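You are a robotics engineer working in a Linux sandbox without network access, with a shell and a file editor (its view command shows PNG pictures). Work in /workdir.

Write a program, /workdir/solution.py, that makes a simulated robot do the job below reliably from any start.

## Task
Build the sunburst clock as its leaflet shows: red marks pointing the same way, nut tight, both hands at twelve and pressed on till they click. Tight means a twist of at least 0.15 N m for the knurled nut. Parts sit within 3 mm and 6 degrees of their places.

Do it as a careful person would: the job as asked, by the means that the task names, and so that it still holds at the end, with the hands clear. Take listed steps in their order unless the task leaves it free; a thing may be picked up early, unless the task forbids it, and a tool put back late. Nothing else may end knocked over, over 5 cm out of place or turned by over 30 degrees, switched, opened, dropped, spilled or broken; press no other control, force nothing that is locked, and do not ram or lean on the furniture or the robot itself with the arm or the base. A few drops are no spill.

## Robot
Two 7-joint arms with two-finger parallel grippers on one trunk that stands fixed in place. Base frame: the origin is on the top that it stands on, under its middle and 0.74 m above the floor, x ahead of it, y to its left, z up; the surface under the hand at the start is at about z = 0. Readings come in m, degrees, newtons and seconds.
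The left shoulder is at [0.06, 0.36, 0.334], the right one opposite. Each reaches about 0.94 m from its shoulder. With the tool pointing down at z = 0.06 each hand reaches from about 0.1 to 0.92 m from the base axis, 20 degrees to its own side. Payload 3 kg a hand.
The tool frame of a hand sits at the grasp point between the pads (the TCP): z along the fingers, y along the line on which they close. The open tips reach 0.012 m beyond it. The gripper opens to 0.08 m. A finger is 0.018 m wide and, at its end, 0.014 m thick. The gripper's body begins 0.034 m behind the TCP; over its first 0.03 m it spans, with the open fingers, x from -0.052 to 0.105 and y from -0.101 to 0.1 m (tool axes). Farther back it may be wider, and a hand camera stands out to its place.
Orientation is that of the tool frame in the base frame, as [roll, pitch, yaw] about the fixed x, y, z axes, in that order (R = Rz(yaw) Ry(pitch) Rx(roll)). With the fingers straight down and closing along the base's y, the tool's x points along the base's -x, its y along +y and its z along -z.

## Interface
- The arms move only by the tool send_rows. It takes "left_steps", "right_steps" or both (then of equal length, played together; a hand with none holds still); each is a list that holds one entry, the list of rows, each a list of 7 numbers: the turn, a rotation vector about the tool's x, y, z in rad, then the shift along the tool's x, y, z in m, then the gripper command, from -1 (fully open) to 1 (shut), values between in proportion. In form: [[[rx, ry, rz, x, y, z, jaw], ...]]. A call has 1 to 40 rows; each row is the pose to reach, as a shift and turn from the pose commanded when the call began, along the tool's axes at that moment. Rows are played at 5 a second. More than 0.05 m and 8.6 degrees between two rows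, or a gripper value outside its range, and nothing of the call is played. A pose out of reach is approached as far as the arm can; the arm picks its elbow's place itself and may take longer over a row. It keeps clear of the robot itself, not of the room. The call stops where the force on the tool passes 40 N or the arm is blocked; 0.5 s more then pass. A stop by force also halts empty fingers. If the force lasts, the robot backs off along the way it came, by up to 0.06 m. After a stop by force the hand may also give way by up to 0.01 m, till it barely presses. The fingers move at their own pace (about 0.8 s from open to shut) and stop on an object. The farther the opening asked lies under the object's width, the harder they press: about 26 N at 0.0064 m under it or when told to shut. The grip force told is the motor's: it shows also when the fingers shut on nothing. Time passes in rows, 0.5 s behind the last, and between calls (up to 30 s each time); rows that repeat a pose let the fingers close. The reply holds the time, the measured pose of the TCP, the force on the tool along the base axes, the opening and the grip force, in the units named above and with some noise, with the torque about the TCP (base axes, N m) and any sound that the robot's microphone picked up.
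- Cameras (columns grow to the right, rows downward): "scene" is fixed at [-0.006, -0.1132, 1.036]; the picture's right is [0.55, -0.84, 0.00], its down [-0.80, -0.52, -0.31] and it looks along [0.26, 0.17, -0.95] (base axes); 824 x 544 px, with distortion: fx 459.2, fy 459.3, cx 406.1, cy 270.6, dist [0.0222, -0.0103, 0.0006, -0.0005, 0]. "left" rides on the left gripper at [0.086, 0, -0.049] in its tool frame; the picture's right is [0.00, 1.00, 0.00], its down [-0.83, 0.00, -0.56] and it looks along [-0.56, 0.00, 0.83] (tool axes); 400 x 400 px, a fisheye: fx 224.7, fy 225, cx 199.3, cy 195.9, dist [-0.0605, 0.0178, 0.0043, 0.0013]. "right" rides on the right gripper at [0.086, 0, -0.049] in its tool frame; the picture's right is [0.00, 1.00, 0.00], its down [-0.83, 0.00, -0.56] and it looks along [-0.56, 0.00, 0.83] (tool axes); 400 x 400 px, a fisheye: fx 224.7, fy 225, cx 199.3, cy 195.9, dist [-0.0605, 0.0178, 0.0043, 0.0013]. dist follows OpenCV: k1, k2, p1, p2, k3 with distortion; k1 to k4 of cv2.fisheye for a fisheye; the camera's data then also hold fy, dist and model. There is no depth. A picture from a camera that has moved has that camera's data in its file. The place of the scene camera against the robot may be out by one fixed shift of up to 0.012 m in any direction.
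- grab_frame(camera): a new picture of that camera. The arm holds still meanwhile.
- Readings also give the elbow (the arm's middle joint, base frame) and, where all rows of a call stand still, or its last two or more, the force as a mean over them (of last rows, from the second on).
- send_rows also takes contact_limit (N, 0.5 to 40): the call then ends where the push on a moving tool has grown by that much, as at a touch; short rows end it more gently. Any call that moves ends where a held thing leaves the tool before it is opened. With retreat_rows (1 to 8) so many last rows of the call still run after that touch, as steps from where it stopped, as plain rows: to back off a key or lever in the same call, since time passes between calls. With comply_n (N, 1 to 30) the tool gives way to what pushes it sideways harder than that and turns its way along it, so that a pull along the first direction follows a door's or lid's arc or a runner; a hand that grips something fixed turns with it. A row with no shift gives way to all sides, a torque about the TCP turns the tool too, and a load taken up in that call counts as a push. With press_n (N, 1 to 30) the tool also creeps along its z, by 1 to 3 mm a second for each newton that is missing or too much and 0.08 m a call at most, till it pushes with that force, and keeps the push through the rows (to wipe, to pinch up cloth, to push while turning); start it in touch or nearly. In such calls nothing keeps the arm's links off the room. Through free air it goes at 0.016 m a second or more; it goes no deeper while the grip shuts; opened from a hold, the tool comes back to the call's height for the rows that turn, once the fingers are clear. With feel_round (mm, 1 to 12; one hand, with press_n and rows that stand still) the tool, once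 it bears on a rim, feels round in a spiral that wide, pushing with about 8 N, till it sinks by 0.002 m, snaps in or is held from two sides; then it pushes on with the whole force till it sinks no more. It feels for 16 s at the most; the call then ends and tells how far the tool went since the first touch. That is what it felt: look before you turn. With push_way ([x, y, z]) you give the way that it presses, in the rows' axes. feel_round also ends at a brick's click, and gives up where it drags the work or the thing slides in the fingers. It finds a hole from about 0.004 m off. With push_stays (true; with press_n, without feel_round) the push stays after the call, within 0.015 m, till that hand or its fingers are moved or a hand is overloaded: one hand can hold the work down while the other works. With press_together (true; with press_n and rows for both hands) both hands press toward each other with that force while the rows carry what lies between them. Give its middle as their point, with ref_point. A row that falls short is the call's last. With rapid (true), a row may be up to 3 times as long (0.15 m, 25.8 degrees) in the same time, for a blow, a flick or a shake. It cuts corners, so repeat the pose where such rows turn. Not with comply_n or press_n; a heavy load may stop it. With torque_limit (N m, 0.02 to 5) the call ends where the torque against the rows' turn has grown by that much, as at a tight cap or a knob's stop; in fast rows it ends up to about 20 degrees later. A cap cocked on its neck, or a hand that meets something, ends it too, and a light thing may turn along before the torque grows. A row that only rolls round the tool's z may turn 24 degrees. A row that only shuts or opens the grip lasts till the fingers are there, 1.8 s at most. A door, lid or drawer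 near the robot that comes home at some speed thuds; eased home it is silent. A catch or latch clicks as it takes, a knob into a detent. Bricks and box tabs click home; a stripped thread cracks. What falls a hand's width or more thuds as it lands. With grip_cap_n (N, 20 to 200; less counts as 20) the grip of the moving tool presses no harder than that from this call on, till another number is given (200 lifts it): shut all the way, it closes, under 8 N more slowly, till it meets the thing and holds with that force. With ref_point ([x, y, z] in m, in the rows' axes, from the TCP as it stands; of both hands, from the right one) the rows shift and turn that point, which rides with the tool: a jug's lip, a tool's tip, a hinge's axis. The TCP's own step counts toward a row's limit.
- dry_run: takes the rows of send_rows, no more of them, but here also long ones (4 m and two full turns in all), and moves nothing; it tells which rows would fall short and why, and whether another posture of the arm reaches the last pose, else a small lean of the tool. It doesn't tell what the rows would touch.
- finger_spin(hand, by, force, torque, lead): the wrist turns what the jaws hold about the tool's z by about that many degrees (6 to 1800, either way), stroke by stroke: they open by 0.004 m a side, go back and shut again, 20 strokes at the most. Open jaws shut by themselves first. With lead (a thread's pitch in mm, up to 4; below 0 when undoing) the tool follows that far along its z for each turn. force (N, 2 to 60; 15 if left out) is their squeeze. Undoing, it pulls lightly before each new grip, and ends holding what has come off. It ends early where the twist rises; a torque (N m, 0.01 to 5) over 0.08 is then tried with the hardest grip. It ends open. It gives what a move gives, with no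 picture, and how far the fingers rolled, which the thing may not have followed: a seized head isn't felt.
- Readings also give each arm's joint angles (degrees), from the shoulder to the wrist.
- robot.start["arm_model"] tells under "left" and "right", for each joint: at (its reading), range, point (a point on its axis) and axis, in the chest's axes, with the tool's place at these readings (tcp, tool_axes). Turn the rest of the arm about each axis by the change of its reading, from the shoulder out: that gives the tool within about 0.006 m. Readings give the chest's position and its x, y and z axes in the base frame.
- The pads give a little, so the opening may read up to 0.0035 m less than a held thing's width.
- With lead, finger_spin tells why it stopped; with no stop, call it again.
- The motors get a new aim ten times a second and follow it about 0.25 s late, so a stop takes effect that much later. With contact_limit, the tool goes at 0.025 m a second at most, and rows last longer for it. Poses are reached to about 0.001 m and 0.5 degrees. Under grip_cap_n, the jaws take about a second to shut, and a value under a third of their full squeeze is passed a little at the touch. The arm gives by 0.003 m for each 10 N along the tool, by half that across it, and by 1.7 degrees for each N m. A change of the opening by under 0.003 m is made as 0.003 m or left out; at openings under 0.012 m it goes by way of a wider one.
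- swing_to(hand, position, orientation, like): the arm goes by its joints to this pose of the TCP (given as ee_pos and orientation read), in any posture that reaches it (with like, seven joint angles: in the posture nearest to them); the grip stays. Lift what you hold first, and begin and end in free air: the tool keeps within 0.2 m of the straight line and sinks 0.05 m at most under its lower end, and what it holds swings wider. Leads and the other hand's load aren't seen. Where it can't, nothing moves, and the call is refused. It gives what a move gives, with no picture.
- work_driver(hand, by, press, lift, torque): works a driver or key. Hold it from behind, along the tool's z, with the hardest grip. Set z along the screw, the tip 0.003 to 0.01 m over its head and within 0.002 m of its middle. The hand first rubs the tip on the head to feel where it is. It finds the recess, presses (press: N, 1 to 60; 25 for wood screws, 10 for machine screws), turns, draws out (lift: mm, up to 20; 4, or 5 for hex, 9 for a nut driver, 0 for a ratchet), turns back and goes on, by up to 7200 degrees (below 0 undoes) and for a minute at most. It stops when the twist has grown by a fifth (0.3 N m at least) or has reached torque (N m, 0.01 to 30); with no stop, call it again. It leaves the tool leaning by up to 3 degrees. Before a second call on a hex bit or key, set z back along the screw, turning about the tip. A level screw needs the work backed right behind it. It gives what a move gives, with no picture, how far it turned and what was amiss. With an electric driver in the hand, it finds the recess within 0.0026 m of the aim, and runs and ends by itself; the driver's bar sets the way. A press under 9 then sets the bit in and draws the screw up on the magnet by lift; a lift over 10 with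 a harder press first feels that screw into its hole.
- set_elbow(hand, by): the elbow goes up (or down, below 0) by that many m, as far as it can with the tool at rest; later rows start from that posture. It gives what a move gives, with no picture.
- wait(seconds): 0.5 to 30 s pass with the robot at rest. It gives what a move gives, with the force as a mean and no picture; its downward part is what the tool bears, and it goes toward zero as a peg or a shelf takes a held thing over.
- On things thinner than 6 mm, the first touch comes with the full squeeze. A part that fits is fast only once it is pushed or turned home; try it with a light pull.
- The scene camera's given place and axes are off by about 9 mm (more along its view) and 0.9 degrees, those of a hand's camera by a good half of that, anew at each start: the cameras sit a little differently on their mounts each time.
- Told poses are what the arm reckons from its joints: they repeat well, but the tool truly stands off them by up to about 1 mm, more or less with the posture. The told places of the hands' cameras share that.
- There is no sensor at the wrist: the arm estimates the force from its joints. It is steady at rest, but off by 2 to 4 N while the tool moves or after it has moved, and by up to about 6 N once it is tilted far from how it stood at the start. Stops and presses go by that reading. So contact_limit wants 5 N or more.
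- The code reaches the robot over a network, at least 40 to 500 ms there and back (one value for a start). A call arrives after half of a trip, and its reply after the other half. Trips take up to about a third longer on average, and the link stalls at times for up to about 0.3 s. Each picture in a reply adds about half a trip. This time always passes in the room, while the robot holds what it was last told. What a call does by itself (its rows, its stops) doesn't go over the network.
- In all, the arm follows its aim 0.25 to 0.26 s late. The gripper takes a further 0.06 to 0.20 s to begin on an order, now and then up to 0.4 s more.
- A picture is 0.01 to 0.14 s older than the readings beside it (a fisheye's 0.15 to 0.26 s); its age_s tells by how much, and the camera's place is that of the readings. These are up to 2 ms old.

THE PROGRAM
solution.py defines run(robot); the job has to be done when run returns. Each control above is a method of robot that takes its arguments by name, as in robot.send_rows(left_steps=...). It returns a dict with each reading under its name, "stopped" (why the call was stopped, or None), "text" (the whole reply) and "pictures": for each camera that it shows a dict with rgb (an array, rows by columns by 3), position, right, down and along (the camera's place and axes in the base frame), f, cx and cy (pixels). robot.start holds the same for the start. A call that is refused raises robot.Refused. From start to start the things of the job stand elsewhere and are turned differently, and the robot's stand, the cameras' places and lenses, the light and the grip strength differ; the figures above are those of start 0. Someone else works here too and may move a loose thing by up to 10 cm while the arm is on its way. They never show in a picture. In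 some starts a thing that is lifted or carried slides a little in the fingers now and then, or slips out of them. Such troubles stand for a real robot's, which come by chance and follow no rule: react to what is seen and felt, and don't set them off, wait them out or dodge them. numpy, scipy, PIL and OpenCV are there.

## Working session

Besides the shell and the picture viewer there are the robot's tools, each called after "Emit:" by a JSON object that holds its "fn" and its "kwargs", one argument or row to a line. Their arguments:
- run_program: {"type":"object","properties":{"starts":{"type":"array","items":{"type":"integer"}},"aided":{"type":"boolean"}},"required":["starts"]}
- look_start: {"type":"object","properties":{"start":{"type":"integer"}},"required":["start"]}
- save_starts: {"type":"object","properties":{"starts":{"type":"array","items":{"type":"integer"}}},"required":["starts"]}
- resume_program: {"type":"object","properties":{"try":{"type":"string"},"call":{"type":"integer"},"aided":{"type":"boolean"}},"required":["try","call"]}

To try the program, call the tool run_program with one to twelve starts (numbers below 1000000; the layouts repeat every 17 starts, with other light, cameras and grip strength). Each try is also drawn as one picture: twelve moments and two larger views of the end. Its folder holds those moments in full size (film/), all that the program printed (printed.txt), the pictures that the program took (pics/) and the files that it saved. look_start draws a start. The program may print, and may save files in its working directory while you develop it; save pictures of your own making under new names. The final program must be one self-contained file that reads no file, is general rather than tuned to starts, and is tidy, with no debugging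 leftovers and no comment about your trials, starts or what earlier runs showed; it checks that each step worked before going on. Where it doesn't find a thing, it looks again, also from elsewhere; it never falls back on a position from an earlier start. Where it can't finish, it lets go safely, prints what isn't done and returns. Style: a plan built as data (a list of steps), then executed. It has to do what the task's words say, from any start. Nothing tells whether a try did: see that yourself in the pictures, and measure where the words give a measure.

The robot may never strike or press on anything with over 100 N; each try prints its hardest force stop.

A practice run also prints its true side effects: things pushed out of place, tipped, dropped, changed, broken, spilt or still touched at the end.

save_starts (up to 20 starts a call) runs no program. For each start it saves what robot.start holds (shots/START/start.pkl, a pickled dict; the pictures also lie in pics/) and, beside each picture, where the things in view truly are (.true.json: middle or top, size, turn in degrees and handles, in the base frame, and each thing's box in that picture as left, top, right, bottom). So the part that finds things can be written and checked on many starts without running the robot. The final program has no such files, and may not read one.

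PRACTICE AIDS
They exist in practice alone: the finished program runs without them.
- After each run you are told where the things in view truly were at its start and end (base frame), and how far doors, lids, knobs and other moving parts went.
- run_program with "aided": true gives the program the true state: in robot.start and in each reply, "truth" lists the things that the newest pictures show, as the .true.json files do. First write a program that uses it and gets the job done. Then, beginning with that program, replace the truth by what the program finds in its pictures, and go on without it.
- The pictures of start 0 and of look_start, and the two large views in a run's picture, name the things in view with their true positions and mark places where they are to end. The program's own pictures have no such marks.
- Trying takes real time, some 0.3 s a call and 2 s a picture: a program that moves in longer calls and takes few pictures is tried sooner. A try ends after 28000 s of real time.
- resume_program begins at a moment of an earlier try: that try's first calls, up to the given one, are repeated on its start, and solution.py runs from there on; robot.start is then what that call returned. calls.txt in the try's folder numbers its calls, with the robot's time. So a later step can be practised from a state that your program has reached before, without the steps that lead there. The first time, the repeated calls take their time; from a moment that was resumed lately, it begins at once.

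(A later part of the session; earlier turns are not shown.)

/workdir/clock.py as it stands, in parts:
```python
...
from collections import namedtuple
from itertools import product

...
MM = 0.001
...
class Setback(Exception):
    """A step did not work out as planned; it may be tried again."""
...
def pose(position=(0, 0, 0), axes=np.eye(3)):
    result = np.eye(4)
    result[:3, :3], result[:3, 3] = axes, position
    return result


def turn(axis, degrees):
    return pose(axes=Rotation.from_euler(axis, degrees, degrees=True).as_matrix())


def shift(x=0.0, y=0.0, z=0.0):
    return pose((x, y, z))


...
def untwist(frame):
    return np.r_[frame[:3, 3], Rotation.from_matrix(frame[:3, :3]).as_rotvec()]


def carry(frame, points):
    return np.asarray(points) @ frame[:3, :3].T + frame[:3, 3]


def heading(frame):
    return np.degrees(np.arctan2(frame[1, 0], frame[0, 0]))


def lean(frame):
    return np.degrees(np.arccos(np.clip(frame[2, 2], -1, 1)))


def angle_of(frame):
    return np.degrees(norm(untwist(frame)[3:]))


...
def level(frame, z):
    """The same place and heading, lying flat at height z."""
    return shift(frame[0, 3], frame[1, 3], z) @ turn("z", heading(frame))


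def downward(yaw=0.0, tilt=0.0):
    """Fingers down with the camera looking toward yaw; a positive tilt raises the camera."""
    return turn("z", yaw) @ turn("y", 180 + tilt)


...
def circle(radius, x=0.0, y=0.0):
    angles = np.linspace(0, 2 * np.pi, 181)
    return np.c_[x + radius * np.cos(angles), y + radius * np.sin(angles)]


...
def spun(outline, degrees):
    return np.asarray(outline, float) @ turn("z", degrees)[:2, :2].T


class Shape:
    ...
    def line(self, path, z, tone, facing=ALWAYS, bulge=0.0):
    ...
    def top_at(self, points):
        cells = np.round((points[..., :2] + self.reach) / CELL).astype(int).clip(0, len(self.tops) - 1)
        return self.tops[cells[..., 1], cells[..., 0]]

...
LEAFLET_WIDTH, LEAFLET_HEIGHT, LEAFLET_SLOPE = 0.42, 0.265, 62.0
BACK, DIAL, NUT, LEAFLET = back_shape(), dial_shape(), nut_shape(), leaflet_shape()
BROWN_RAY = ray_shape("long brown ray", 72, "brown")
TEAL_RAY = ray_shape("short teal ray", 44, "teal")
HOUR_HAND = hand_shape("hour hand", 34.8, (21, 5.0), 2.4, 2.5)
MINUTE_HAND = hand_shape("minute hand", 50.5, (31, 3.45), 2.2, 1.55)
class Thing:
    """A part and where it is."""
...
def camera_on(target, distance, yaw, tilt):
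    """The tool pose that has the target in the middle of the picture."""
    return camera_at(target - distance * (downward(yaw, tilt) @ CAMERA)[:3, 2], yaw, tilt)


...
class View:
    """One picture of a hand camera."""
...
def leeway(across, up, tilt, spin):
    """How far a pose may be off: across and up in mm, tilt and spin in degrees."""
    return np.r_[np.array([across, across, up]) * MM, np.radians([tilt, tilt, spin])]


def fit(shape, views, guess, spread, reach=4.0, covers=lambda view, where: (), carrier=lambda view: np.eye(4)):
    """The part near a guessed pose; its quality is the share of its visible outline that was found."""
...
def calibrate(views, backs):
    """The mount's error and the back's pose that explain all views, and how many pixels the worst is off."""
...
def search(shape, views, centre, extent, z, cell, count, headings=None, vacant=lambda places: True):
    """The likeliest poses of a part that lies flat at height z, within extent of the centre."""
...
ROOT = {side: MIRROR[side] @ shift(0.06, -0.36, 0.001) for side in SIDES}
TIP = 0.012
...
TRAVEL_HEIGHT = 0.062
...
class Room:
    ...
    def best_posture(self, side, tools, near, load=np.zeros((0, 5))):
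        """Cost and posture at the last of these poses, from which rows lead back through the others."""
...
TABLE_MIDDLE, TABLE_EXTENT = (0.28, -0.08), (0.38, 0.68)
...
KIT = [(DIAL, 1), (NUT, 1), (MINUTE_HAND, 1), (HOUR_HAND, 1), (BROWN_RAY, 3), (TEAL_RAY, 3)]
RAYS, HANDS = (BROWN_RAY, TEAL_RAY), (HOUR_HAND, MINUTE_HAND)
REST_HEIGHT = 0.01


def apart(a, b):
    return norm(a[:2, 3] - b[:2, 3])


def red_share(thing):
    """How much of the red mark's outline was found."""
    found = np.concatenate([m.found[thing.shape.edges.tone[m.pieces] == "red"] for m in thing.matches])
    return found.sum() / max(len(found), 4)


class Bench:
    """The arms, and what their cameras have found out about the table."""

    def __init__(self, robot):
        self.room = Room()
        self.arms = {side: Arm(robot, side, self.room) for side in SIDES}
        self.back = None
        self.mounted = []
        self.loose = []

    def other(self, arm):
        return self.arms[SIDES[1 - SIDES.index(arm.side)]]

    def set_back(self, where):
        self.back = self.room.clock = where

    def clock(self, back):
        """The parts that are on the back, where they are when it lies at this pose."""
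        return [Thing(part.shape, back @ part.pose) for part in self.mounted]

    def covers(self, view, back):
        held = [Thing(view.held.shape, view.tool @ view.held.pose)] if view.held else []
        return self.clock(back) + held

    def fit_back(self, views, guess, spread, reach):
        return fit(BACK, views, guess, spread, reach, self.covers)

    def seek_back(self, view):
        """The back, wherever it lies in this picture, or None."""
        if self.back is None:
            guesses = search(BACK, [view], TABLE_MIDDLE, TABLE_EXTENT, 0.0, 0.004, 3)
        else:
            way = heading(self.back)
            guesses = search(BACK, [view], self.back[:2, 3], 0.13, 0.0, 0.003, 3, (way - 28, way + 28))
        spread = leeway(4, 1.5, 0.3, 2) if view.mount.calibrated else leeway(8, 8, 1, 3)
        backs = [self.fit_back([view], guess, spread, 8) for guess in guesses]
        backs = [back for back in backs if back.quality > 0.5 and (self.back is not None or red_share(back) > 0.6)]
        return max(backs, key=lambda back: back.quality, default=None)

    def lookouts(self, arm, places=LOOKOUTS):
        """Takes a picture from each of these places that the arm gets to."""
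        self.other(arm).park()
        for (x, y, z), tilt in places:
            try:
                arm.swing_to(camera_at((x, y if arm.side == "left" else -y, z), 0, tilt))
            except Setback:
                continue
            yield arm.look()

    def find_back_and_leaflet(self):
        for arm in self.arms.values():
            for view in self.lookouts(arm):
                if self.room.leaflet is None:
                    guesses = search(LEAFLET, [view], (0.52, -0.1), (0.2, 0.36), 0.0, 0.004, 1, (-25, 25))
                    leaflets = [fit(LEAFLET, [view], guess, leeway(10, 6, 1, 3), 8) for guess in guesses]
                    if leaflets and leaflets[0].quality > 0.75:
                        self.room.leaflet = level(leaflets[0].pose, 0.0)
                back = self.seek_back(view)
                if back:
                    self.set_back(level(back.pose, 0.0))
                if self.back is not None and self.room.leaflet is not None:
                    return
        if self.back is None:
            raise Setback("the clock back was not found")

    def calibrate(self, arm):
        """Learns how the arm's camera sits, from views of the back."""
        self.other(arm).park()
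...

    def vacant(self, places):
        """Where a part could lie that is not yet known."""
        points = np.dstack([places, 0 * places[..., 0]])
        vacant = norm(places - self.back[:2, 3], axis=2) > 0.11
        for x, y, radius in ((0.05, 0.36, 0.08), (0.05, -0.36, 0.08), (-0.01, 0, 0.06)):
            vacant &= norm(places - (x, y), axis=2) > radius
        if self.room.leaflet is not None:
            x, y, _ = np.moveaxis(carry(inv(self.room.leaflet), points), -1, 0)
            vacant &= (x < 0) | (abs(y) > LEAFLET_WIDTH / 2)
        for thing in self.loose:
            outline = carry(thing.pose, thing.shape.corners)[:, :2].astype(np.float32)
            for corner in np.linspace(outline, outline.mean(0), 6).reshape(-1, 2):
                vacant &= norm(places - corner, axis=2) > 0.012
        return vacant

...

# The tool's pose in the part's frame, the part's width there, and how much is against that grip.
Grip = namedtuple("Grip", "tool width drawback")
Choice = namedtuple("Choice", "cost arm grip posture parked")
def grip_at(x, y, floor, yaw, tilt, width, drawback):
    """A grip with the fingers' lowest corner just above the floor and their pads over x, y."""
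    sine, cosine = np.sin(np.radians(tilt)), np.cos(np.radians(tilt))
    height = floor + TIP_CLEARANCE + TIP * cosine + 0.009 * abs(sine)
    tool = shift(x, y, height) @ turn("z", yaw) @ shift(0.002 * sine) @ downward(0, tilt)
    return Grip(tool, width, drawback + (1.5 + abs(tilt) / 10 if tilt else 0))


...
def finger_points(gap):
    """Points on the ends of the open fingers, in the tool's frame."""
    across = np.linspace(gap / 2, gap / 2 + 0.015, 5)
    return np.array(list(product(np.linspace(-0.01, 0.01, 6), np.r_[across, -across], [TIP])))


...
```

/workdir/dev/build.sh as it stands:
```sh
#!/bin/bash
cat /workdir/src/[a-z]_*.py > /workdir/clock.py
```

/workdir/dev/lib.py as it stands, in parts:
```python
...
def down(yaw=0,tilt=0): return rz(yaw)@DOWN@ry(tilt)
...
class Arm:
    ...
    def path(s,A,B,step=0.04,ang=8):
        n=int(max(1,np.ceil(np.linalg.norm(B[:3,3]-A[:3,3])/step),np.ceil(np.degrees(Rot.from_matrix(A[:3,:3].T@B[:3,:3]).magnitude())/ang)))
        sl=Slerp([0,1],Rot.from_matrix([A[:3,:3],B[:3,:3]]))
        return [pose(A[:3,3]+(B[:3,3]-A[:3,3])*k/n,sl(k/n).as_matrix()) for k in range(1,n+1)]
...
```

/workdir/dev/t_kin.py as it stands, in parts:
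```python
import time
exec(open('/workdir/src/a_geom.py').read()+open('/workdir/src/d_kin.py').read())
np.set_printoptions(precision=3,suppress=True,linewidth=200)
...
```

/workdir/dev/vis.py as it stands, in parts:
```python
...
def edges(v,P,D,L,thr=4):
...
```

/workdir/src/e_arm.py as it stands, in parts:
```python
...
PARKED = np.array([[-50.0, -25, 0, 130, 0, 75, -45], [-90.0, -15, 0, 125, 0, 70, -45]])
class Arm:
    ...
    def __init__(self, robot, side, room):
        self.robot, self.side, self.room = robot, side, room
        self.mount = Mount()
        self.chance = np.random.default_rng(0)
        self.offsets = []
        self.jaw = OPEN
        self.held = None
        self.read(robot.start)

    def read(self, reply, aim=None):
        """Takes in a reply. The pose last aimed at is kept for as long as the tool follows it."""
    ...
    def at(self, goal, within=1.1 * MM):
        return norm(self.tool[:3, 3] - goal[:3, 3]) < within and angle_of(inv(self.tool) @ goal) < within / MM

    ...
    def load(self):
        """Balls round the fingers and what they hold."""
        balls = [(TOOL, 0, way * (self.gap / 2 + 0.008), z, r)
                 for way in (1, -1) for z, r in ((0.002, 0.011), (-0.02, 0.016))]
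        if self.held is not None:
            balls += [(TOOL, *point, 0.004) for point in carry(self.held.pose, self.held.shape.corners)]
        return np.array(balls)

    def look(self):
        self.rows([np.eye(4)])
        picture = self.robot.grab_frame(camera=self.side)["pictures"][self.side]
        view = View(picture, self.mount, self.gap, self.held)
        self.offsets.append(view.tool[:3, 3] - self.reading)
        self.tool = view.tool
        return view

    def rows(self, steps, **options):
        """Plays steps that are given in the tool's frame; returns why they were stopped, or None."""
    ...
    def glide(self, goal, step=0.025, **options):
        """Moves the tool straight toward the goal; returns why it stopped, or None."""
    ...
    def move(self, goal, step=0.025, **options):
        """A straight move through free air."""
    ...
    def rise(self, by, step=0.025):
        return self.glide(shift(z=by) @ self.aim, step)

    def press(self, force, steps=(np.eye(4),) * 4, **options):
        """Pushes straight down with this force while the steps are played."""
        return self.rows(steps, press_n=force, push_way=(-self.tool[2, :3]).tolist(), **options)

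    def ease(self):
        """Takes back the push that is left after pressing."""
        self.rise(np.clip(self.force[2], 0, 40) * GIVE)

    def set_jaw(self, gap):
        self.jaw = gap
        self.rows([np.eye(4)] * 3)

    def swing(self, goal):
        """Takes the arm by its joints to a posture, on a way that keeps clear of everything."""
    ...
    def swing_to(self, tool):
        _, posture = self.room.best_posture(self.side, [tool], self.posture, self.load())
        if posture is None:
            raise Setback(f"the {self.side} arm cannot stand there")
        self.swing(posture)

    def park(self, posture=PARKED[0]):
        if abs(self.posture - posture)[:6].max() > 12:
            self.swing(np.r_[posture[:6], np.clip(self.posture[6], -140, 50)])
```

```bash
cd /workdir; python3 - <<'EOF'
s=open('src/f_bench.py').read()
a=s.index('def red_share'); b=s.index('class Bench')
s=s[:a]+'''def share_found(thing, pieces):
    """How much of these pieces of its outline was found, or None if too few were in sight."""
    found = np.concatenate([m.found[pieces[m.pieces]] for m in thing.matches])
    return found.mean() if len(found) >= 5 else None


def is_back(back, heading_known):
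    """Whether a fit agrees with the back's rings, its spokes and its red mark."""
    spokes, mark = share_found(back, BACK.edges.bulge > 0), share_found(back, BACK.edges.tone == "red")
    return back.quality > 0.5 and (spokes or 0) > 0.5 and (heading_known if mark is None else mark > 0.4)


'''+s[b:]
a=s.index('    def seek_back'); b=s.index('    def lookouts')
s=s[:a]+'''    def seek_back(self, view):
        """Notes where the back lies in this picture and returns its fit, or None if it is not there."""
        if self.back is None:
            guesses = search(BACK, [view], TABLE_MIDDLE, TABLE_EXTENT, 0.0, 0.004, 3)
        else:
            way = heading(self.back)
            guesses = search(BACK, [view], self.back[:2, 3], 0.13, 0.0, 0.003, 3, (way - 28, way + 28))
        spread = leeway(4, 1.5, 0.3, 2) if view.mount.calibrated else leeway(8, 8, 1, 3)
        nearest = max((self.fit_back([view], guess, spread, 8) for guess in guesses),
                      key=lambda back: back.quality, default=None)
        if nearest is None:
            return None
        for angle in (0, 60, -60, 120, -120, 180):
            back = self.fit_back([view], nearest.pose @ turn("z", angle), spread, 3)
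            if is_back(back, self.back is not None and not angle):
                return back
        return None

    def see_back(self, arm, view):
        """Brings the back's pose up to date; False if the arm had to go and look for it."""
        back = self.fit_back([view], self.back, leeway(2, 1, 0.3, 1), 6)
        back = back if is_back(back, True) else self.seek_back(view)
        if back:
            self.set_back(back.pose)
            return True
        arm.withdraw()
        for view in chain(self.views_of(arm, self.back[:3, 3], 0.28), self.lookouts(arm)):
            back = self.seek_back(view)
            if back:
                self.set_back(back.pose)
                return False
        raise Setback("the clock back is out of sight")

    def views_of(self, arm, place, distance):
        """Pictures of a place from the sides that the arm gets to."""
        self.other(arm).park()
        for yaw in (0, 90, -90, 45, -45, 180):
            for tilt in (15, 35):
                try:
                    arm.swing_to(camera_on(place, distance, yaw, tilt))
                except Setback:
                    continue
                yield arm.look()
                break

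'''+s[b:]
a=s.index('    def vacant')
s=s[:a]+'''    def vacant(self, places, keep_off=0.11):
        """Where a part could lie that is not yet known, at least keep_off from the clock's axis."""
        vacant = norm(places - self.back[:2, 3], axis=-1) >= keep_off
        for x, y, radius in ((0.05, 0.36, 0.08), (0.05, -0.36, 0.08), (-0.01, 0, 0.06)):
            vacant &= norm(places - (x, y), axis=-1) > radius
        if self.room.leaflet is not None:
            x, y = np.moveaxis((places - self.room.leaflet[:2, 3]) @ self.room.leaflet[:2, :2], -1, 0)
            vacant &= (x < 0) | (abs(y) > LEAFLET_WIDTH / 2)
        for thing in self.loose:
            outline = carry(thing.pose, thing.shape.corners)[:, :2]
            for corner in np.linspace(outline, outline.mean(0), 6).reshape(-1, 2):
                vacant &= norm(places - corner, axis=-1) > 0.012
        return vacant

    def seek(self, shape, views, count, centre=TABLE_MIDDLE, extent=TABLE_EXTENT, heights=(0.0,), shun=()):
        """Notes up to so many more loose parts of a shape, away from the places to shun."""
        shun = [*shun, *(part.pose for part in self.clock(self.back) if part.shape is shape)]
        things = []
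        for z in heights:
            def vacant(places):
                free = self.vacant(places, 0.0 if z > REST_HEIGHT else 0.065 if len(heights) > 1 else 0.11)
                for where in shun:
                    free &= norm(places - where[:2, 3], axis=-1) > 0.015
                return free

            guesses = search(shape, views, centre, extent, z, 0.003 if shape is DIAL else 0.002, 4 * count + 2,
                             vacant=vacant)
            things += [fit(shape, views, guess, leeway(3, 0.5, 0.3, 6), 3) for guess in guesses]
        found = []
        for thing in sorted(things, key=lambda thing: -thing.quality):
            if thing.quality > 0.5 and len(found) < count and self.vacant(thing.pose[:2, 3], 0.0):
                found.append(Thing(shape, level(thing.pose, thing.pose[2, 3]), thing.quality))
                self.loose.append(found[-1])
        return found

    def seek_near(self, shape, place, shun=()):
        """Looks closely round a place for one more loose part of a shape."""
        on_clock = norm(place[:2] - self.back[:2, 3]) < 0.2
        for arm in sorted(self.arms.values(), key=lambda arm: abs(ROOT[arm.side][1, 3] - place[1])):
            views = list(islice(self.views_of(arm, np.r_[place[:2], 0.0], 0.25), 2))
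            if views:
                back = on_clock and self.seek_back(views[-1])
                if back:
                    self.set_back(back.pose)
                found = self.seek(shape, views, 1, place[:2], 0.15, ON_TABLE + ON_CLOCK * int(on_clock), shun)
                if found:
                    return found
        return []

    def look_for(self, shape):
        """Finds a part that is missing: where it was last seen, then all over the table, then more closely."""
        lost = self.lost.get(shape, [])
        found = self.seek_near(shape, lost[-1][:3, 3]) if lost else []
        if not found:
            views = [view for arm in self.arms.values() for view in self.lookouts(arm)]
            found = self.seek(shape, views, 1, heights=ON_TABLE, shun=lost)
        for place in [self.back[:2, 3], *SEARCH_PLACES]:
            found = found or self.seek_near(shape, np.array(place))
        if not found:
            raise Setback(f"no {shape.name} was found")
        return found

    def lose(self, shape, where):
        """Notes that a part is not, or no longer, at this pose."""
        self.lost.setdefault(shape, []).append(where)

    def survey(self, step):
        """Finds the back and the leaflet, calibrates both cameras, and finds the loose parts."""
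        for arm in self.arms.values():
            arm.rise(max(0.36 - arm.tool[2, 3], 0.01), 0.04)
        self.find_back_and_leaflet()
        views = []
        for arm in self.arms.values():
            if not arm.mount.calibrated:
                self.calibrate(arm)
            views += self.lookouts(arm)
        self.loose = []
        for shape, count in KIT:
            self.seek(shape, views, count, heights=(REST_HEIGHT if shape in RAYS else 0.0,))
        rays = [thing.pose for thing in self.loose if thing.shape in RAYS]
        if rays:
            self.room.clutter = level(np.median(rays, 0), 0.0) @ shift(0.095)


'''
s=s.replace('''REST_HEIGHT = 0.01
''','''# The heights at which a loose part may lie: table and ray rest; back, rays and dial.
REST_HEIGHT = 0.01
ON_TABLE, ON_CLOCK = (0.0, REST_HEIGHT), (0.018, 0.026, 0.029)
SEARCH_PLACES = list(product((0.42, 0.18), (-0.25, 0.25, -0.5, 0.0, 0.5)))
''')
s=s.replace('''        self.loose = []

    def other''','''        self.loose = []
        self.lost = {}

    def other''')
s=s.replace('''"""Notes where the back lies in this picture and returns its fit, or None if it is not there."""''','''"""The back, wherever it lies in this picture, or None."""''')
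open('src/f_bench.py','w').write(s)
s=open('src/a_geom.py').read()
s=s.replace('from itertools import product','from itertools import chain, islice, product')
open('src/a_geom.py','w').write(s)
s=open('src/e_arm.py').read()
s=s.replace('''    def press(self''','''    def withdraw(self):
        """Rises straight up, out of whatever the fingers are among."""
        lowest = (carry(self.tool, self.load()[:, 1:4])[:, 2] - self.load()[:, 4]).min()
        if lowest < TRAVEL_HEIGHT:
            self.rise(TRAVEL_HEIGHT + 0.005 - lowest, 0.012)

    def press(self''')
open('src/e_arm.py','w').write(s)
EOF
git mv 2>/dev/null; mv src/g_job.py dev/g_job_old.txt
cat > src/g_grip.py <<'EOF'
# ---------------------------------------------------------------- taking hold

HOVER = 0.06
TIP_CLEARANCE = 1.6 * MM
TOUCH = 6.0

# The tool's pose in the part's frame, the part's width there, and how much is against that grip.
Grip = namedtuple("Grip", "tool width drawback")
Choice = namedtuple("Choice", "cost thing arm grip posture parked")


def grip_at(x, y, floor, yaw, tilt, width, drawback):
    """A grip with the fingers' lowest corner just above the floor and their pads over x, y."""
    sine, cosine = np.sin(np.radians(tilt)), np.cos(np.radians(tilt))
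    height = floor + TIP_CLEARANCE + TIP * cosine + 0.009 * abs(sine)
    tool = shift(x, y, height) @ turn("z", yaw) @ shift(0.002 * sine) @ downward(0, tilt)
    return Grip(tool, width, drawback + (1.5 + abs(tilt) / 10 if tilt else 0))


def grips(shape):
    tilts, yaws = (0, -10, 15, 30), range(-180, 180, 15)
    if shape in RAYS:
        found = [grip_at(x, 0, 0, yaw, tilt, 0.027 + 0.2 * min(x + 0.009, 0), yaw / 200 - x * 60)
                 for x, yaw, tilt in product((0, -0.025, -0.043), (0, 180), tilts)]
    elif shape is DIAL:
        found = [grip_at(*spun((0.055, 0), angle), 0.003, angle + side, tilt, 0.005, 0)
                 for angle, side, tilt in product(yaws, (90, -90), tilts)]
    elif shape is NUT:
        found = [grip_at(0, 0, 0, yaw, tilt, 0.026, 0) for yaw, tilt in product(yaws, tilts)]
    else:
        found = [grip_at(0, 0, 0, yaw, tilt, 0.012, 4 * np.sin(np.radians(yaw)) ** 2 + (180 - abs(yaw)) / 200)
                 for yaw, tilt in product(yaws, tilts)]
    return sorted(found, key=lambda grip: grip.drawback)


def opening_for(shape, grip):
    return grip.width + (0.0055 if shape in RAYS else 0.011)


def finger_points(gap):
    """Points on the ends of the open fingers, in the tool's frame."""
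    across = np.linspace(gap / 2, gap / 2 + 0.015, 5)
    return np.array(list(product(np.linspace(-0.01, 0.01, 6), np.r_[across, -across], [TIP])))


def lifted(frame, by=HOVER):
    return shift(z=by) @ frame


def flat(thing):
    return level(thing.pose, thing.pose[2, 3])


class Picker(Bench):
    """Picks loose parts up and lays them down."""

    def __init__(self, robot):
        super().__init__(robot)
        self.barred = []
        self.cleared = []

    def fingers_fit(self, thing, tool, gap):
        points = carry(tool, finger_points(gap))
        for other in [*self.loose, Thing(BACK, self.back), *self.clock(self.back)]:
            local = carry(inv(other.pose), points)
            tops = other.shape.top_at(local)
            if other is not thing and ((tops > 0) & (local[:, 2] < tops + 0.5 * MM)).any():
                return False
        return True

    def posture_over(self, arm, tool, near):
        """Cost and posture above a pose, from which the tool can go straight down to it."""
        return self.room.best_posture(arm.side, [tool, lifted(tool)], near)

    def choose(self, things, place):
        """The best part, arm and grip; with a place on the back, one that can also set it there."""
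        best = Choice(np.inf, None, None, None, None, None)
        standing = dict(self.room.postures)
        for parked, arm in product(range(len(PARKED)), self.arms.values()):
            self.room.postures.update(standing)
            self.room.postures[self.other(arm).side] = PARKED[parked]
            for thing, grip in product(things, grips(things[0].shape)):
                tool = thing.pose @ grip.tool
                cost = grip.drawback + 2 * parked + 1.0 * (arm.posture[0] < -35)
                cost += sum(8 * np.exp(-apart(tool, failed) / 0.03 - angle_of(inv(tool) @ failed) / 25)
                            for side, failed in self.barred if side == arm.side)
                if cost + 1 > best.cost or not self.fingers_fit(thing, tool, opening_for(thing.shape, grip)):
                    continue
                strain, posture = self.posture_over(arm, tool, arm.posture)
                cost += strain
                if cost < best.cost and place is not None:
                    cost += self.posture_over(arm, self.back @ place @ grip.tool, posture)[0]
                if cost < best.cost:
                    best = Choice(cost, thing, arm, grip, posture, PARKED[parked])
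        self.room.postures.update(standing)
        return best if best.thing else None

    def recognise(self, shape, view, near):
        """The best fit of a shape in a close picture, near a pose."""
        guesses = [near, *search(shape, [view], near[:2, 3], 0.025, near[2, 3], 0.0015, 2)]
        return max((fit(shape, [view], guess, leeway(3, 0.6, 0.3, 3), 6) for guess in guesses),
                   key=lambda thing: thing.quality)

    def confirm(self, thing, view):
        """Brings a loose part and its neighbours up to date; False if it is not where it was taken to be."""
        before, seen = thing.pose, self.recognise(thing.shape, view, thing.pose)
        if thing.shape in HANDS:
            rival = self.recognise(HANDS[1 - HANDS.index(thing.shape)], view, before)
            if rival.quality > max(seen.quality + 0.03, 0.6):
                self.loose = [other for other in self.loose if other.shape is not rival.shape]
                self.loose.append(Thing(rival.shape, flat(rival)))
                seen.quality = 0.0
        if seen.quality < 0.5:
            self.loose.remove(thing)
            self.lose(thing.shape, before)
            return False
        for other in self.loose:
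            if other is not thing and apart(other.pose, before) < 0.08:
                neighbour = fit(other.shape, [view], other.pose, leeway(2, 0.5, 0.3, 2), 4)
                other.pose = flat(neighbour) if neighbour.quality > 0.7 else other.pose
        thing.pose = flat(seen)
        if thing.shape is NUT:
            thing.pose[:3, :3] = before[:3, :3]
        return apart(thing.pose, before) < 0.012 and angle_of(inv(before) @ thing.pose) < 8

    def approach(self, shape, place):
        """Brings an arm above a loose part; returns the choice and the picture from there."""
        for _ in range(5):
            things = [thing for thing in self.loose if thing.shape is shape] or self.look_for(shape)
            choice = self.choose(things, place) or self.choose(things, None)
            if choice is None:
                self.loose = [thing for thing in self.loose if thing.shape is not shape]
                self.lose(shape, things[0].pose)
                raise Setback(f"the {shape.name} is out of reach")
            _, thing, arm, grip, posture, parked = choice
            self.barred.append((arm.side, thing.pose @ grip.tool))
            self.other(arm).park(parked)
            arm.jaw = opening_for(shape, grip)
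            arm.rows([np.eye(4)])
            arm.swing(posture)
            view = arm.look()
            if self.confirm(thing, view) and self.fingers_fit(thing, thing.pose @ grip.tool, arm.jaw):
                return choice, view
            self.barred.pop()
        raise Setback(f"the {shape.name} is not where it was seen")

    def feel_height(self, arm, thing, grip):
        """The height of what a small part lies on, by a light touch of the fingertips beside it."""
        arm.glide(lifted(thing.pose @ grip.tool, -4 * MM), 2 * MM, contact_limit=TOUCH)
        arm.press(4)
        height = arm.tool[2, 3] - grip.tool[2, 3] + TIP_CLEARANCE
        arm.ease()
        if abs(height - thing.pose[2, 3]) > 2.5 * MM:
            raise Setback(f"the fingers met something beside the {thing.shape.name}")
        return height

    def pick(self, shape, place):
        """Picks up a loose part for a place on the back and returns the arm that holds it."""
        (_, thing, arm, grip, _, _), high = self.approach(shape, place)
        arm.move(lifted(thing.pose @ grip.tool, 0.016), 0.005, contact_limit=TOUCH + 2)
        views = [high, arm.look()]
        seen = fit(shape, views[1:], thing.pose, leeway(1, 0.5, 0.3, 1), 4)
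        if seen.quality < 0.5:
            self.barred.pop()
            raise Setback(f"the {shape.name} moved as the hand came")
        if shape in SMALL:
            where, spread = level(seen.pose, self.feel_height(arm, thing, grip)), leeway(1, 0.02, 0.1, 2)
        else:
            where, spread = flat(seen), leeway(1, 0.7, 0.3, 1)
        thing.pose = flat(fit(shape, views, where, spread, 3))
        arm.move(thing.pose @ grip.tool, 0.003, contact_limit=TOUCH + 1)
        arm.set_jaw(0.0)
        view = arm.look()
        seen = fit(shape, [view], thing.pose, leeway(1, 0.02 if shape in SMALL else 0.1, 0.3, 2), 4)
        if seen.quality < 0.4 or not -0.004 < arm.gap - grip.width < 0.003:
            raise Setback(f"the fingers did not close well on the {shape.name}")
        self.barred.pop()
        self.loose.remove(thing)
        self.cleared.append(thing.pose)
        arm.held = Thing(shape, inv(view.tool) @ seen.pose)
        arm.held_gap = arm.gap
        arm.rise(HOVER, 0.015)
        return arm

    def check_hold(self, arm):
        """Raises a setback, and notes where to look, if the part has left the fingers."""
        if arm.held is not None and arm.gap < arm.held_gap - 0.003:
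            shape, arm.held = arm.held.shape, None
            self.lose(shape, arm.tool)
            raise Setback(f"the {shape.name} slipped out of the fingers")

    def let_go(self, arm):
        arm.set_jaw(arm.gap + 0.01)
        arm.held = None
        arm.withdraw()

    def set_down(self, arm, spots):
        """Lays what the arm holds on the first of these spots that is free and within reach."""
        shape = arm.held.shape
        for spot in spots:
            outline = np.vstack([shape.corners, np.c_[circle(0.02)[::30], np.zeros(7)]])
            free = spot[2, 3] > REST_HEIGHT / 2 or self.vacant(carry(spot, outline)[:, :2], 0.15).all()
            goal = spot @ inv(arm.held.pose)
            posture = self.posture_over(arm, goal, arm.posture)[1] if free else None
            if posture is not None:
                arm.swing(posture)
                self.check_hold(arm)
                arm.glide(lifted(goal, -2 * MM), 0.003, contact_limit=TOUCH)
                self.loose.append(Thing(shape, spot))
                return self.let_go(arm)
        raise Setback(f"there is no free spot for the {shape.name}")

    def free_spots(self):
        """Poses on the table from which parts were taken, those straight ahead of an arm first."""
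        spots = [level(spot, 0.0) for spot in self.cleared if spot[2, 3] < REST_HEIGHT / 2]
        spots.sort(key=lambda spot: abs(spot[0, 3] - 0.4))
        return [spot @ turn("z", angle) for spot, angle in product(spots, (0, 45, -45, 90, -90, 135, -135, 180))]


EOF
cat > src/h_job.py <<'EOF'
# ---------------------------------------------------------------- building the clock

PIN_TOP, SHAFT_TOP, DIAL_FACE = 0.025, 0.056, 0.029
NUT_OPENING = 0.036
STROKE = 180.0
# The clock lies loose, so it is pressed onto the table through the nut while that is turned.
HOLD_DOWN = 16.0
TIGHT = 0.25
CLICK_FORCES, TIP_FORCES = (16, 19, 22), (22, 26, 30, 34)


def heard_click(arm):
    heard = " ".join(line for line in arm.reply["text"].splitlines() if line.startswith("heard"))
    return "snap" in heard or "click" in heard


class Job(Picker):
    def see_held(self, arm, view):
        """Brings the pose of the part in the fingers up to date."""
        self.check_hold(arm)
        shape, before = arm.held.shape, arm.held.pose
        spread = leeway(1, 0.05, 0.5, 2) if shape in SMALL else leeway(1, 0.3, 1, 2)
        held = fit(shape, [view], before, spread, 4, carrier=lambda view: view.tool)
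        if held.quality < 0.55:
            held = fit(shape, [view], before, leeway(3, 3, 5, 5), 12, carrier=lambda view: view.tool)
        if held.quality < 0.45:
            raise Setback(f"the {shape.name} has shifted in the fingers")
        arm.held = view.held = held

    def see_both(self, arm):
        """Looks at the held part and at the back; False if the back has moved too far to go straight on."""
        view, before = arm.look(), self.back
        self.see_held(arm, view)
        return self.see_back(arm, view) and apart(before, self.back) < 0.012

    def goal(self, arm, place, above=0.0):
        """The tool pose that has the held part so far above its place."""
        return self.back @ lifted(place, above) @ inv(arm.held.pose)

    def offset(self, arm, place):
        """The held part's pose in the frame of its place."""
        return inv(self.back @ place) @ arm.tool @ arm.held.pose

    def carry_over(self, arm, place):
        """Brings the held part above its place, wherever the back now lies."""
        for _ in range(4):
            posture = self.posture_over(arm, self.goal(arm, place), arm.posture)[1]
            if posture is None:
                self.set_down(arm, self.free_spots())
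                raise Setback("the part has to be taken another way round")
            arm.swing(posture)
            if self.see_both(arm):
                return
        raise Setback("the clock back does not stay in place")

    def lower(self, arm, place, play):
        """Lowers the held part over its pins or shaft till it is within play of its place."""
        entry = (PIN_TOP if arm.held.shape in RAYS else SHAFT_TOP) - place[2, 3]

        def stuck():
            self.check_hold(arm)
            return self.offset(arm, place)[2, 3] > play

        for _ in range(3):
            arm.move(self.goal(arm, place, entry + 0.004), 0.005, contact_limit=TOUCH + 2)
            if not self.see_both(arm):
                raise Setback("the clock back moved as the part came")
            arm.move(self.goal(arm, place, entry + 0.002))
            arm.glide(self.goal(arm, place, -MM), MM, contact_limit=TOUCH)
            for options in ({}, {"feel_round": 2.5}):
                if stuck():
                    arm.press(8, [np.eye(4)] * 12, **options)
                    arm.ease()
            if not stuck():
                return
            arm.rise(entry + 0.004 - self.offset(arm, place)[2, 3], 0.003)
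        raise Setback(f"the {arm.held.shape.name} does not go down to its place")

    def check_placed(self, arm, shape, place):
        """Looks whether a part that was let go is at its place, and notes it as mounted or as loose."""
        self.mounted.append(Thing(shape, place))
        view = arm.look()
        while not self.see_back(arm, view):
            view = arm.look()
        seen = fit(shape, [view], self.back @ place, leeway(2, 1.5, 1.5, 2), 4)
        off = inv(self.back @ place) @ seen.pose
        turned = abs(heading(off)) > 4 and shape is not NUT
        if seen.quality < 0.5 or norm(off[:2, 3]) > 0.002 or off[2, 3] > 0.003 or lean(off) > 3 or turned:
            self.mounted.pop()
            self.lose(shape, self.back @ place)
            raise Setback(f"the {shape.name} is not at its place")

    def lay(self, step):
        """Lays a ray, the dial or the nut on the back."""
        arm = self.pick(step.shape, step.place)
        self.carry_over(arm, step.place)
        self.lower(arm, step.place, 1.2 * MM if step.shape is NUT else 1.8 * MM)
        self.let_go(arm)
        self.check_placed(arm, step.shape, step.place)

    def nut_grip(self, yaw):
        return shift(*carry(self.back, (0, 0, DIAL_FACE + 0.003 + TIP))) @ downward(yaw)

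    def stand_over_nut(self):
        """Brings an arm over the nut with room for a whole stroke; returns the arm and its yaw."""
        standing, options = dict(self.room.postures), []
        for arm, yaw in product(self.arms.values(), range(-180, 180, 20)):
            self.room.postures.update({**standing, self.other(arm).side: PARKED[0]})
            start = self.nut_grip(yaw)
            tools = [start @ turn("z", STROKE), start @ turn("z", STROKE / 2), start, lifted(start)]
            cost, posture = self.room.best_posture(arm.side, tools, arm.posture)
            cost += (arm.posture[0] < -35) + sum(8 * np.exp(-angle_of(inv(start) @ failed) / 40)
                                                 for side, failed in self.barred if side == arm.side)
            options.append((cost, yaw, arm, posture))
        self.room.postures.update(standing)
        _, yaw, arm, posture = min(options, key=lambda option: option[:2])
        if posture is None:
            raise Setback("the nut is out of reach")
        self.barred.append((arm.side, self.nut_grip(yaw)))
        self.other(arm).park()
        arm.set_jaw(NUT_OPENING)
        arm.swing(posture)
        before = self.back
        if not self.see_back(arm, arm.look()) or apart(before, self.back) > 0.012:
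            self.barred.pop()
            raise Setback("the clock back moved as the hand came")
        arm.move(lifted(self.nut_grip(yaw), 0.016), 0.005, contact_limit=TOUCH + 2)
        arm.move(self.nut_grip(yaw), 0.002, contact_limit=TOUCH + 1)
        return arm, yaw

    def nut_height(self, arm):
        """How high the nut's underside is over the dial's face."""
        view, before = arm.look(), self.back
        if not self.see_back(arm, view) or apart(before, self.back) > 0.004:
            raise Setback("the clock back moved under the hand")
        nut = self.mounted[-1]
        fits = [fit(NUT, [view], self.back @ shift(z=z), leeway(0.2, 1.5, 0.1, 1), 3)
                for z in (DIAL_FACE + 0.001, DIAL_FACE + 0.004, DIAL_FACE + 0.007)]
        seen = max(fits, key=lambda thing: thing.quality)
        if seen.quality < 0.5:
            raise Setback("the nut is not seen on its thread")
        nut.pose = shift(z=(inv(self.back) @ seen.pose)[2, 3])
        return nut.pose[2, 3] - DIAL_FACE

    def grip_nut(self, arm):
        arm.set_jaw(0.0)
        if abs(arm.gap - 0.025) > 0.003:
            raise Setback("the fingers did not close well on the nut")

    def regrip_nut(self, arm, yaw):
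        """Opens and rolls back to where a stroke begins."""
        arm.ease()
        arm.set_jaw(NUT_OPENING)
        start = self.nut_grip(yaw)
        rolled = (heading(inv(start) @ arm.aim) + 45) % 360 - 45
        angles = np.linspace(rolled, 0, 2 + int(abs(rolled) / 20))
        arm.rows([inv(arm.aim) @ start @ turn("z", angle) for angle in angles[:1]])
        arm.rows([inv(arm.aim) @ start @ turn("z", angle) for angle in angles[1:]])
        if not arm.at(start):
            arm.move(start)

    def wring(self, arm, idle):
        """Turns on in small steps; True once the mean twist, over its idle reading, shows the nut tight."""
        twists = []
        for _ in range(30):
            arm.press(HOLD_DOWN, [turn("z", 1), turn("z", 2), turn("z", 2)])
            twists.append(arm.torque - idle)
            if len(twists) >= 5 and np.mean(twists[-5:]) >= TIGHT:
                return True
            if len(twists) >= 10 and np.mean(twists[-5:]) < 0.08:
                break
        return False

    def tighten(self, step):
        """Runs the nut down its thread, stroke by stroke, and turns it tight."""
        arm, yaw = self.stand_over_nut()
        idle, resisted = [arm.torque], False
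        for stroke in range(32):
            self.grip_nut(arm)
            if resisted:
                tight, resisted = self.wring(arm, np.median(idle)), False
            else:
                turns = [turn("z", angle) for angle in np.linspace(0, STROKE, 19)[1:]]
                tight, resisted = False, bool(arm.press(HOLD_DOWN, turns, torque_limit=0.22))
                idle += [] if resisted else [arm.torque]
            self.regrip_nut(arm, yaw)
            if tight or resisted or stroke % 3 == 2:
                height = self.nut_height(arm)
                resisted &= height < 2.5 * MM
                if tight:
                    return arm.withdraw()
                arm.move(self.nut_grip(yaw))
        raise Setback("the nut does not get tight")

    def push_with_tips(self, arm, place):
        """Pushes on a hub with the fingertips, close beside the shaft; True if it clicks."""
        hub = self.back @ lifted(place, 0.01)
        tool = shift(*hub[:3, 3]) @ downward(heading(arm.tool) - 180) @ shift(z=-TIP)
        self.let_go(arm)
        arm.set_jaw(0.0055)
        arm.move(lifted(tool, 0.012), 0.005, contact_limit=TOUCH + 2)
        arm.glide(lifted(tool, -0.002), MM, contact_limit=TOUCH)
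        return self.press_home(arm, TIP_FORCES)

    def press_home(self, arm, forces):
        for force in forces:
            arm.press(force, [np.eye(4)] * 6)
            clicked = heard_click(arm)
            if clicked:
                break
        arm.ease()
        return clicked

    def press_on(self, step):
        """Sets a hand on its shaft, pointing at twelve, and presses it till it clicks."""
        arm = self.pick(step.shape, step.place)
        self.carry_over(arm, step.place)
        self.lower(arm, step.place, 2.2 * MM)
        if not self.press_home(arm, CLICK_FORCES) and not self.push_with_tips(arm, step.place):
            raise Setback(f"the {step.shape.name} did not click")
        self.let_go(arm)
        self.check_placed(arm, step.shape, step.place)

    def recover(self):
        """After a setback: puts down what is held and brings the hands up, empty."""
        for arm in self.arms.values():
            try:
                self.check_hold(arm)
                if arm.held is None and arm.jaw == 0:
                    arm.ease()
                    arm.set_jaw(arm.gap + 0.006)
                arm.withdraw()
                if arm.held is not None:
                    self.set_down(arm, [self.cleared[-1], *self.free_spots()])
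            except Setback as setback:
                print(f"while recovering: {setback}")

    def carry_out(self, step):
        """Tries a step till it has worked; False if it does not."""
        self.barred = []
        for _ in range(ATTEMPTS):
            try:
                step.action(self, step)
                return True
            except Setback as setback:
                print(f"{step.name}: {setback}")
                self.recover()
        return False

    def stand_clear(self, step):
        for arm in self.arms.values():
            arm.withdraw()
            arm.park()


EOF
cat > src/i_plan.py <<'EOF'
# ---------------------------------------------------------------- the plan

Step = namedtuple("Step", "name action shape place", defaults=(None, None))
ATTEMPTS = 8


def ray_step(shape, hour):
    return Step(f"{shape.name} at {hour}", Job.lay, shape, turn("z", -30 * hour) @ shift(0.088, 0, 0.018))


STAND_CLEAR = Step("hands clear", Job.stand_clear)
PLAN = [
    Step("parts found", Job.survey),
    *(ray_step(BROWN_RAY, hour) for hour in (12, 4, 8)),
    *(ray_step(TEAL_RAY, hour) for hour in (2, 6, 10)),
    Step("dial on, red marks the same way", Job.lay, DIAL, shift(z=0.026)),
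    Step("nut on its thread", Job.lay, NUT, shift(z=0.0363)),
    Step("nut tight", Job.tighten),
    Step("hour hand at twelve", Job.press_on, HOUR_HAND, shift(z=0.039)),
    Step("minute hand at twelve", Job.press_on, MINUTE_HAND, shift(z=0.048)),
    STAND_CLEAR,
]


def run(robot):
    job = Job(robot)
    for number, step in enumerate(PLAN):
        if not job.carry_out(step):
            job.carry_out(STAND_CLEAR)
            print("Not done:", "; ".join(left.name for left in PLAN[number:]))
            return
    print("The clock is built.")
EOF
python3 - <<'EOF'
s=open('/workdir/src/f_bench.py').read()
s=s.replace("RAYS, HANDS = (BROWN_RAY, TEAL_RAY), (HOUR_HAND, MINUTE_HAND)\n","RAYS, HANDS = (BROWN_RAY, TEAL_RAY), (HOUR_HAND, MINUTE_HAND)\nSMALL = (NUT, *HANDS)\n")
open('/workdir/src/f_bench.py','w').write(s)
s=open('/workdir/src/e_arm.py').read()
s=s.replace("        self.held = None\n        self.read(robot.start)","        self.held, self.held_gap = None, 0.0\n        self.read(robot.start)")
open('/workdir/src/e_arm.py','w').write(s)
EOF
dev/build.sh; python3 -c "import clock"; python3 -m pyflakes clock.py 2>&1 | head
```

```text
python3.13: No module named pyflakes
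```

```bash
cd /workdir; df -h . | tail -1; python3 - <<'EOF'
s=open('/workdir/src/h_job.py').read()
s=s.replace('''        arm.rows([inv(arm.aim) @ start @ turn("z", angle) for angle in angles[:1]])
        arm.rows([inv(arm.aim) @ start @ turn("z", angle) for angle in angles[1:]])
''','''        arm.rows([inv(arm.aim) @ start @ turn("z", angle) for angle in angles])
''')
open('/workdir/src/h_job.py','w').write(s)
EOF
cat > dev/spy.py <<'EOF'
"""dev instrumentation: logs fits and replies to log.txt, keeps pictures with truth, stores state per step"""
import sys,time,pickle,traceback; sys.path[:0]=['/workdir','/workdir/dev']
import clock as C, numpy as np
np.set_printoptions(precision=2,suppress=True,linewidth=200)
SC=np.array([1e3]*3+[57.3]*3)
SH={x.name:x for x in(C.BACK,C.DIAL,C.NUT,C.BROWN_RAY,C.TEAL_RAY,C.HOUR_HAND,C.MINUTE_HAND,C.LEAFLET)}
LOG=None
def log(*a):
    global LOG
    LOG=LOG or open('log.txt','w'); print(*a,file=LOG,flush=True)
class Spy:
    def __init__(s,robot):
        s._r=robot; s.start=robot.start; s.Refused=robot.Refused; s.n=0; s.truth=robot.start.get('truth'); s.fits=[]; s.views={}; s.t=0
    def __getattr__(s,name):
        f=getattr(s._r,name)
        def call(**kw):
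            s.n+=1
            try: r=f(**kw)
            except s.Refused as e: log(f' #{s.n} {name} REFUSED {e}'); raise
            if name=='grab_frame': s.truth=r.get('truth')
            else:
                side=kw.get('hand') or ('left' if 'left_steps' in kw else 'right'); s.t=r['t']
                opt={k:v for k,v in kw.items() if k not in('hand','left_steps','right_steps','position','orientation','like','push_way')}
                extra=[l[:110] for l in r['text'].split('\n') if not l.startswith(('left','right','chest','t:'))]
                who=sys._getframe(1)
                while who.f_code.co_name in('rows','glide','move','rise','press','set_jaw','swing'): last=who.f_code.co_name; who=who.f_back
                if opt or extra or r['stopped']: log(f" #{s.n} {who.f_code.co_name} {side[0]} {opt} z={r[side+'_ee_pos'][2]*1e3:.1f} F={r[side+'_force']} T={r[side+'_ft_torque'][2]} gap={r[side+'_finger_gap']} {extra or ''}")
            return r
        return call
def wrapm(cls,name,after):
    f=getattr(cls,name)
    def g(self,*a,**k):
        r=f(self,*a,**k); after(self,r,*a); return r
    setattr(cls,name,g)
def install(robot):
    spy=Spy(robot); fit0=C.fit; V0=C.View.__init__
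    def init(self,picture,*a,**k):
        V0(self,picture,*a,**k); self.pic=picture; self.n=spy.n; self.truth=spy.truth
    C.View.__init__=init
    def fit(shape,views,guess,spread,reach=4.,covers=lambda v,w:(),carrier=None):
        t=fit0(shape,views,guess,spread,reach,covers,carrier or (lambda v:np.eye(4)))
        who=sys._getframe(1)
        while who.f_code.co_name in('fit_back','<genexpr>'): who=who.f_back
        if views[0].mount.calibrated and (who.f_code.co_name!='seek' or t.quality>.45):
            log(f"   fit#{views[-1].n} {who.f_code.co_name} {shape.name} q={t.quality:.2f} n={sum(len(m.found) for m in t.matches)} d={C.untwist(C.inv(guess)@t.pose)*SC} at={t.pose[:3,3]*1e3}")
            spy.fits.append(dict(who=who.f_code.co_name,shape=shape.name,held=carrier is not None,guess=guess,pose=t.pose,q=t.quality,spread=spread,reach=reach,views=[v.n for v in views],covers=[[(c.shape.name,c.pose) for c in covers(v,t.pose)] for v in views]))
        for v in views: spy.views[v.n]=dict(pic=v.pic,gap=v.gap,error=v.mount.error,truth=v.truth)
        return t
    C.fit=fit
    wrapm(C.Picker,'choose',lambda j,r,*a: log('choice',r and (r.arm.side,round(r.cost,1),round(r.grip.drawback,1),round(C.heading(r.grip.tool)),r.posture.round(),r.parked[0])))
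    wrapm(C.Job,'offset',lambda j,r,*a: log('   offset',C.untwist(r)*SC))
    wrapm(C.Job,'nut_height',lambda j,r,*a: log('   nut height',round(r*1e3,2),[(t['yaw'],t['foot_top_z'][0]) for t in spy.truth or [] if t['name'] in('knurled nut','clock back')]))
    spy.save=lambda: pickle.dump(dict(fits=spy.fits,views=spy.views),open('fits.pkl','wb'))
    return spy
def restore(job,path):
    s=pickle.load(open(path,'rb'))
    job.set_back(s['back']); job.loose=[C.Thing(SH[n],p) for n,p in s['loose']]; job.mounted=[C.Thing(SH[n],p) for n,p in s['mounted']]
    job.room.leaflet=s['leaflet']; job.room.clutter=s['clutter']; job.cleared=s.get('cleared',[])
    for k,a in job.arms.items(): a.mount.error,a.offsets,a.jaw=s['err'][k]; a.mount.calibrated=True; a.read(a.reply)
def store(job,spy,path='state.pkl'):
    pickle.dump(dict(back=job.back,loose=[(t.shape.name,t.pose) for t in job.loose],mounted=[(t.shape.name,t.pose) for t in job.mounted],leaflet=job.room.leaflet,clutter=job.room.clutter,cleared=job.cleared,err={s:(a.mount.error,a.offsets,a.jaw) for s,a in job.arms.items()},n=spy.n),open(path,'wb'))
def run(robot,state=None,first=0,last=99,prepare=None):
    spy=install(robot); job=C.Job(spy); t0=time.time()
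    try:
        if state: restore(job,state)
        if prepare: prepare(job)
        for k,step in list(enumerate(C.PLAN))[first:last+1]:
            log(f'== {k} {step.name} call {spy.n} t={spy.t} real={time.time()-t0:.0f}')
            if not job.carry_out(step): print('GAVE UP at',step.name); job.carry_out(C.STAND_CLEAR); break
            store(job,spy,f'state{k}.pkl')
        else: print('done',round(time.time()-t0),'s')
    except Exception: traceback.print_exc(file=sys.stdout)
    spy.save()
EOF
dev/build.sh; cat > solution.py <<'EOF'
import sys; sys.path[:0]=['/workdir','/workdir/dev']
import spy
def run(robot): spy.run(robot,'/workdir/runs/007_start8/state.pkl',8)
EOF
```

```text
/dev/vda        252G  1.8G   80G   3% /
```

Emit:
{"fn": "resume_program", "kwargs": {
  "try": "007_start8",
  "call": 256,
  "aided": true
}}

```text
start 8: the program ran to its end; ended at 776 s after 254 calls; force stops 0; side effects: none; picture: runs/014_start8/film.png
truly, at the start (base frame, m): clock back middle [0.358, 0.007, 0.028], turned -91.0 degrees; long brown ray middle [0.337, 0.254, 0.014], turned 86.0 degrees; long brown ray middle [0.43, 0.25, 0.014], turned 88.0 degrees; long brown ray middle [0.524, 0.247, 0.014], turned 90.0 degrees; short teal ray middle [0.383, 0.238, 0.014], turned 86.0 degrees; short teal ray middle [0.477, 0.235, 0.014], turned 88.0 degrees; short teal ray middle [0.571, 0.231, 0.014], turned 90.0 degrees; clock dial middle [0.466, -0.262, 0.007], turned -31.0 degrees; knurled nut middle [0.188, -0.175, 0.005], turned 163.0 degrees; short hour hand middle [0.271, -0.18, 0.005], turned 144.0 degrees; long minute hand middle [0.383, -0.433, 0.005], turned 177.0 degrees; clock leaflet middle [0.667, -0.062, 0.133], turned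 -92.0 degrees; ray rest middle [0.451, 0.241, 0.005], turned -92.0 degrees; medium tree tier middle [0.445, 0.535, 0.031], turned -108.0 degrees; star middle [0.29, 0.4, 0.035], turned -90.0 degrees; yellow peg light middle [0.309, 0.447, 0.025], turned -150.0 degrees
truly, at the end (base frame, m): clock back middle [0.358, 0.01, 0.028], turned -91.0 degrees; long brown ray middle [0.302, 0.092, 0.022], turned 119.0 degrees; long brown ray middle [0.3, -0.071, 0.022], turned -121.0 degrees; long brown ray middle [0.442, 0.008, 0.022], turned -1.0 degrees; short teal ray middle [0.386, -0.061, 0.022], turned -61.0 degrees; short teal ray middle [0.268, 0.011, 0.022], turned 179.0 degrees; short teal ray middle [0.389, 0.078, 0.022], turned 59.0 degrees; clock dial middle [0.348, 0.01, 0.032], turned -92.0 degrees; knurled nut middle [0.348, 0.01, 0.033], turned 107.0 degrees; short hour hand middle [0.362, 0.01, 0.044], turned -90.0 degrees; long minute hand middle [0.369, 0.01, 0.053], turned -91.0 degrees; tree base middle [0.335, 0.7, 0.026], turned -90.0 degrees; yellow peg light middle [0.309, 0.555, 0.025], turned 90.0 degrees; red peg light middle [0.271, 0.555, 0.025], turned 90.0 degrees; yellow peg light middle [0.309, 0.519, 0.025], turned 130.0 degrees; red peg light middle [0.271, 0.519, 0.025], turned 130.0 degrees
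minute hand at twelve: the minute hand has shifted in the fingers
done 704 s
```

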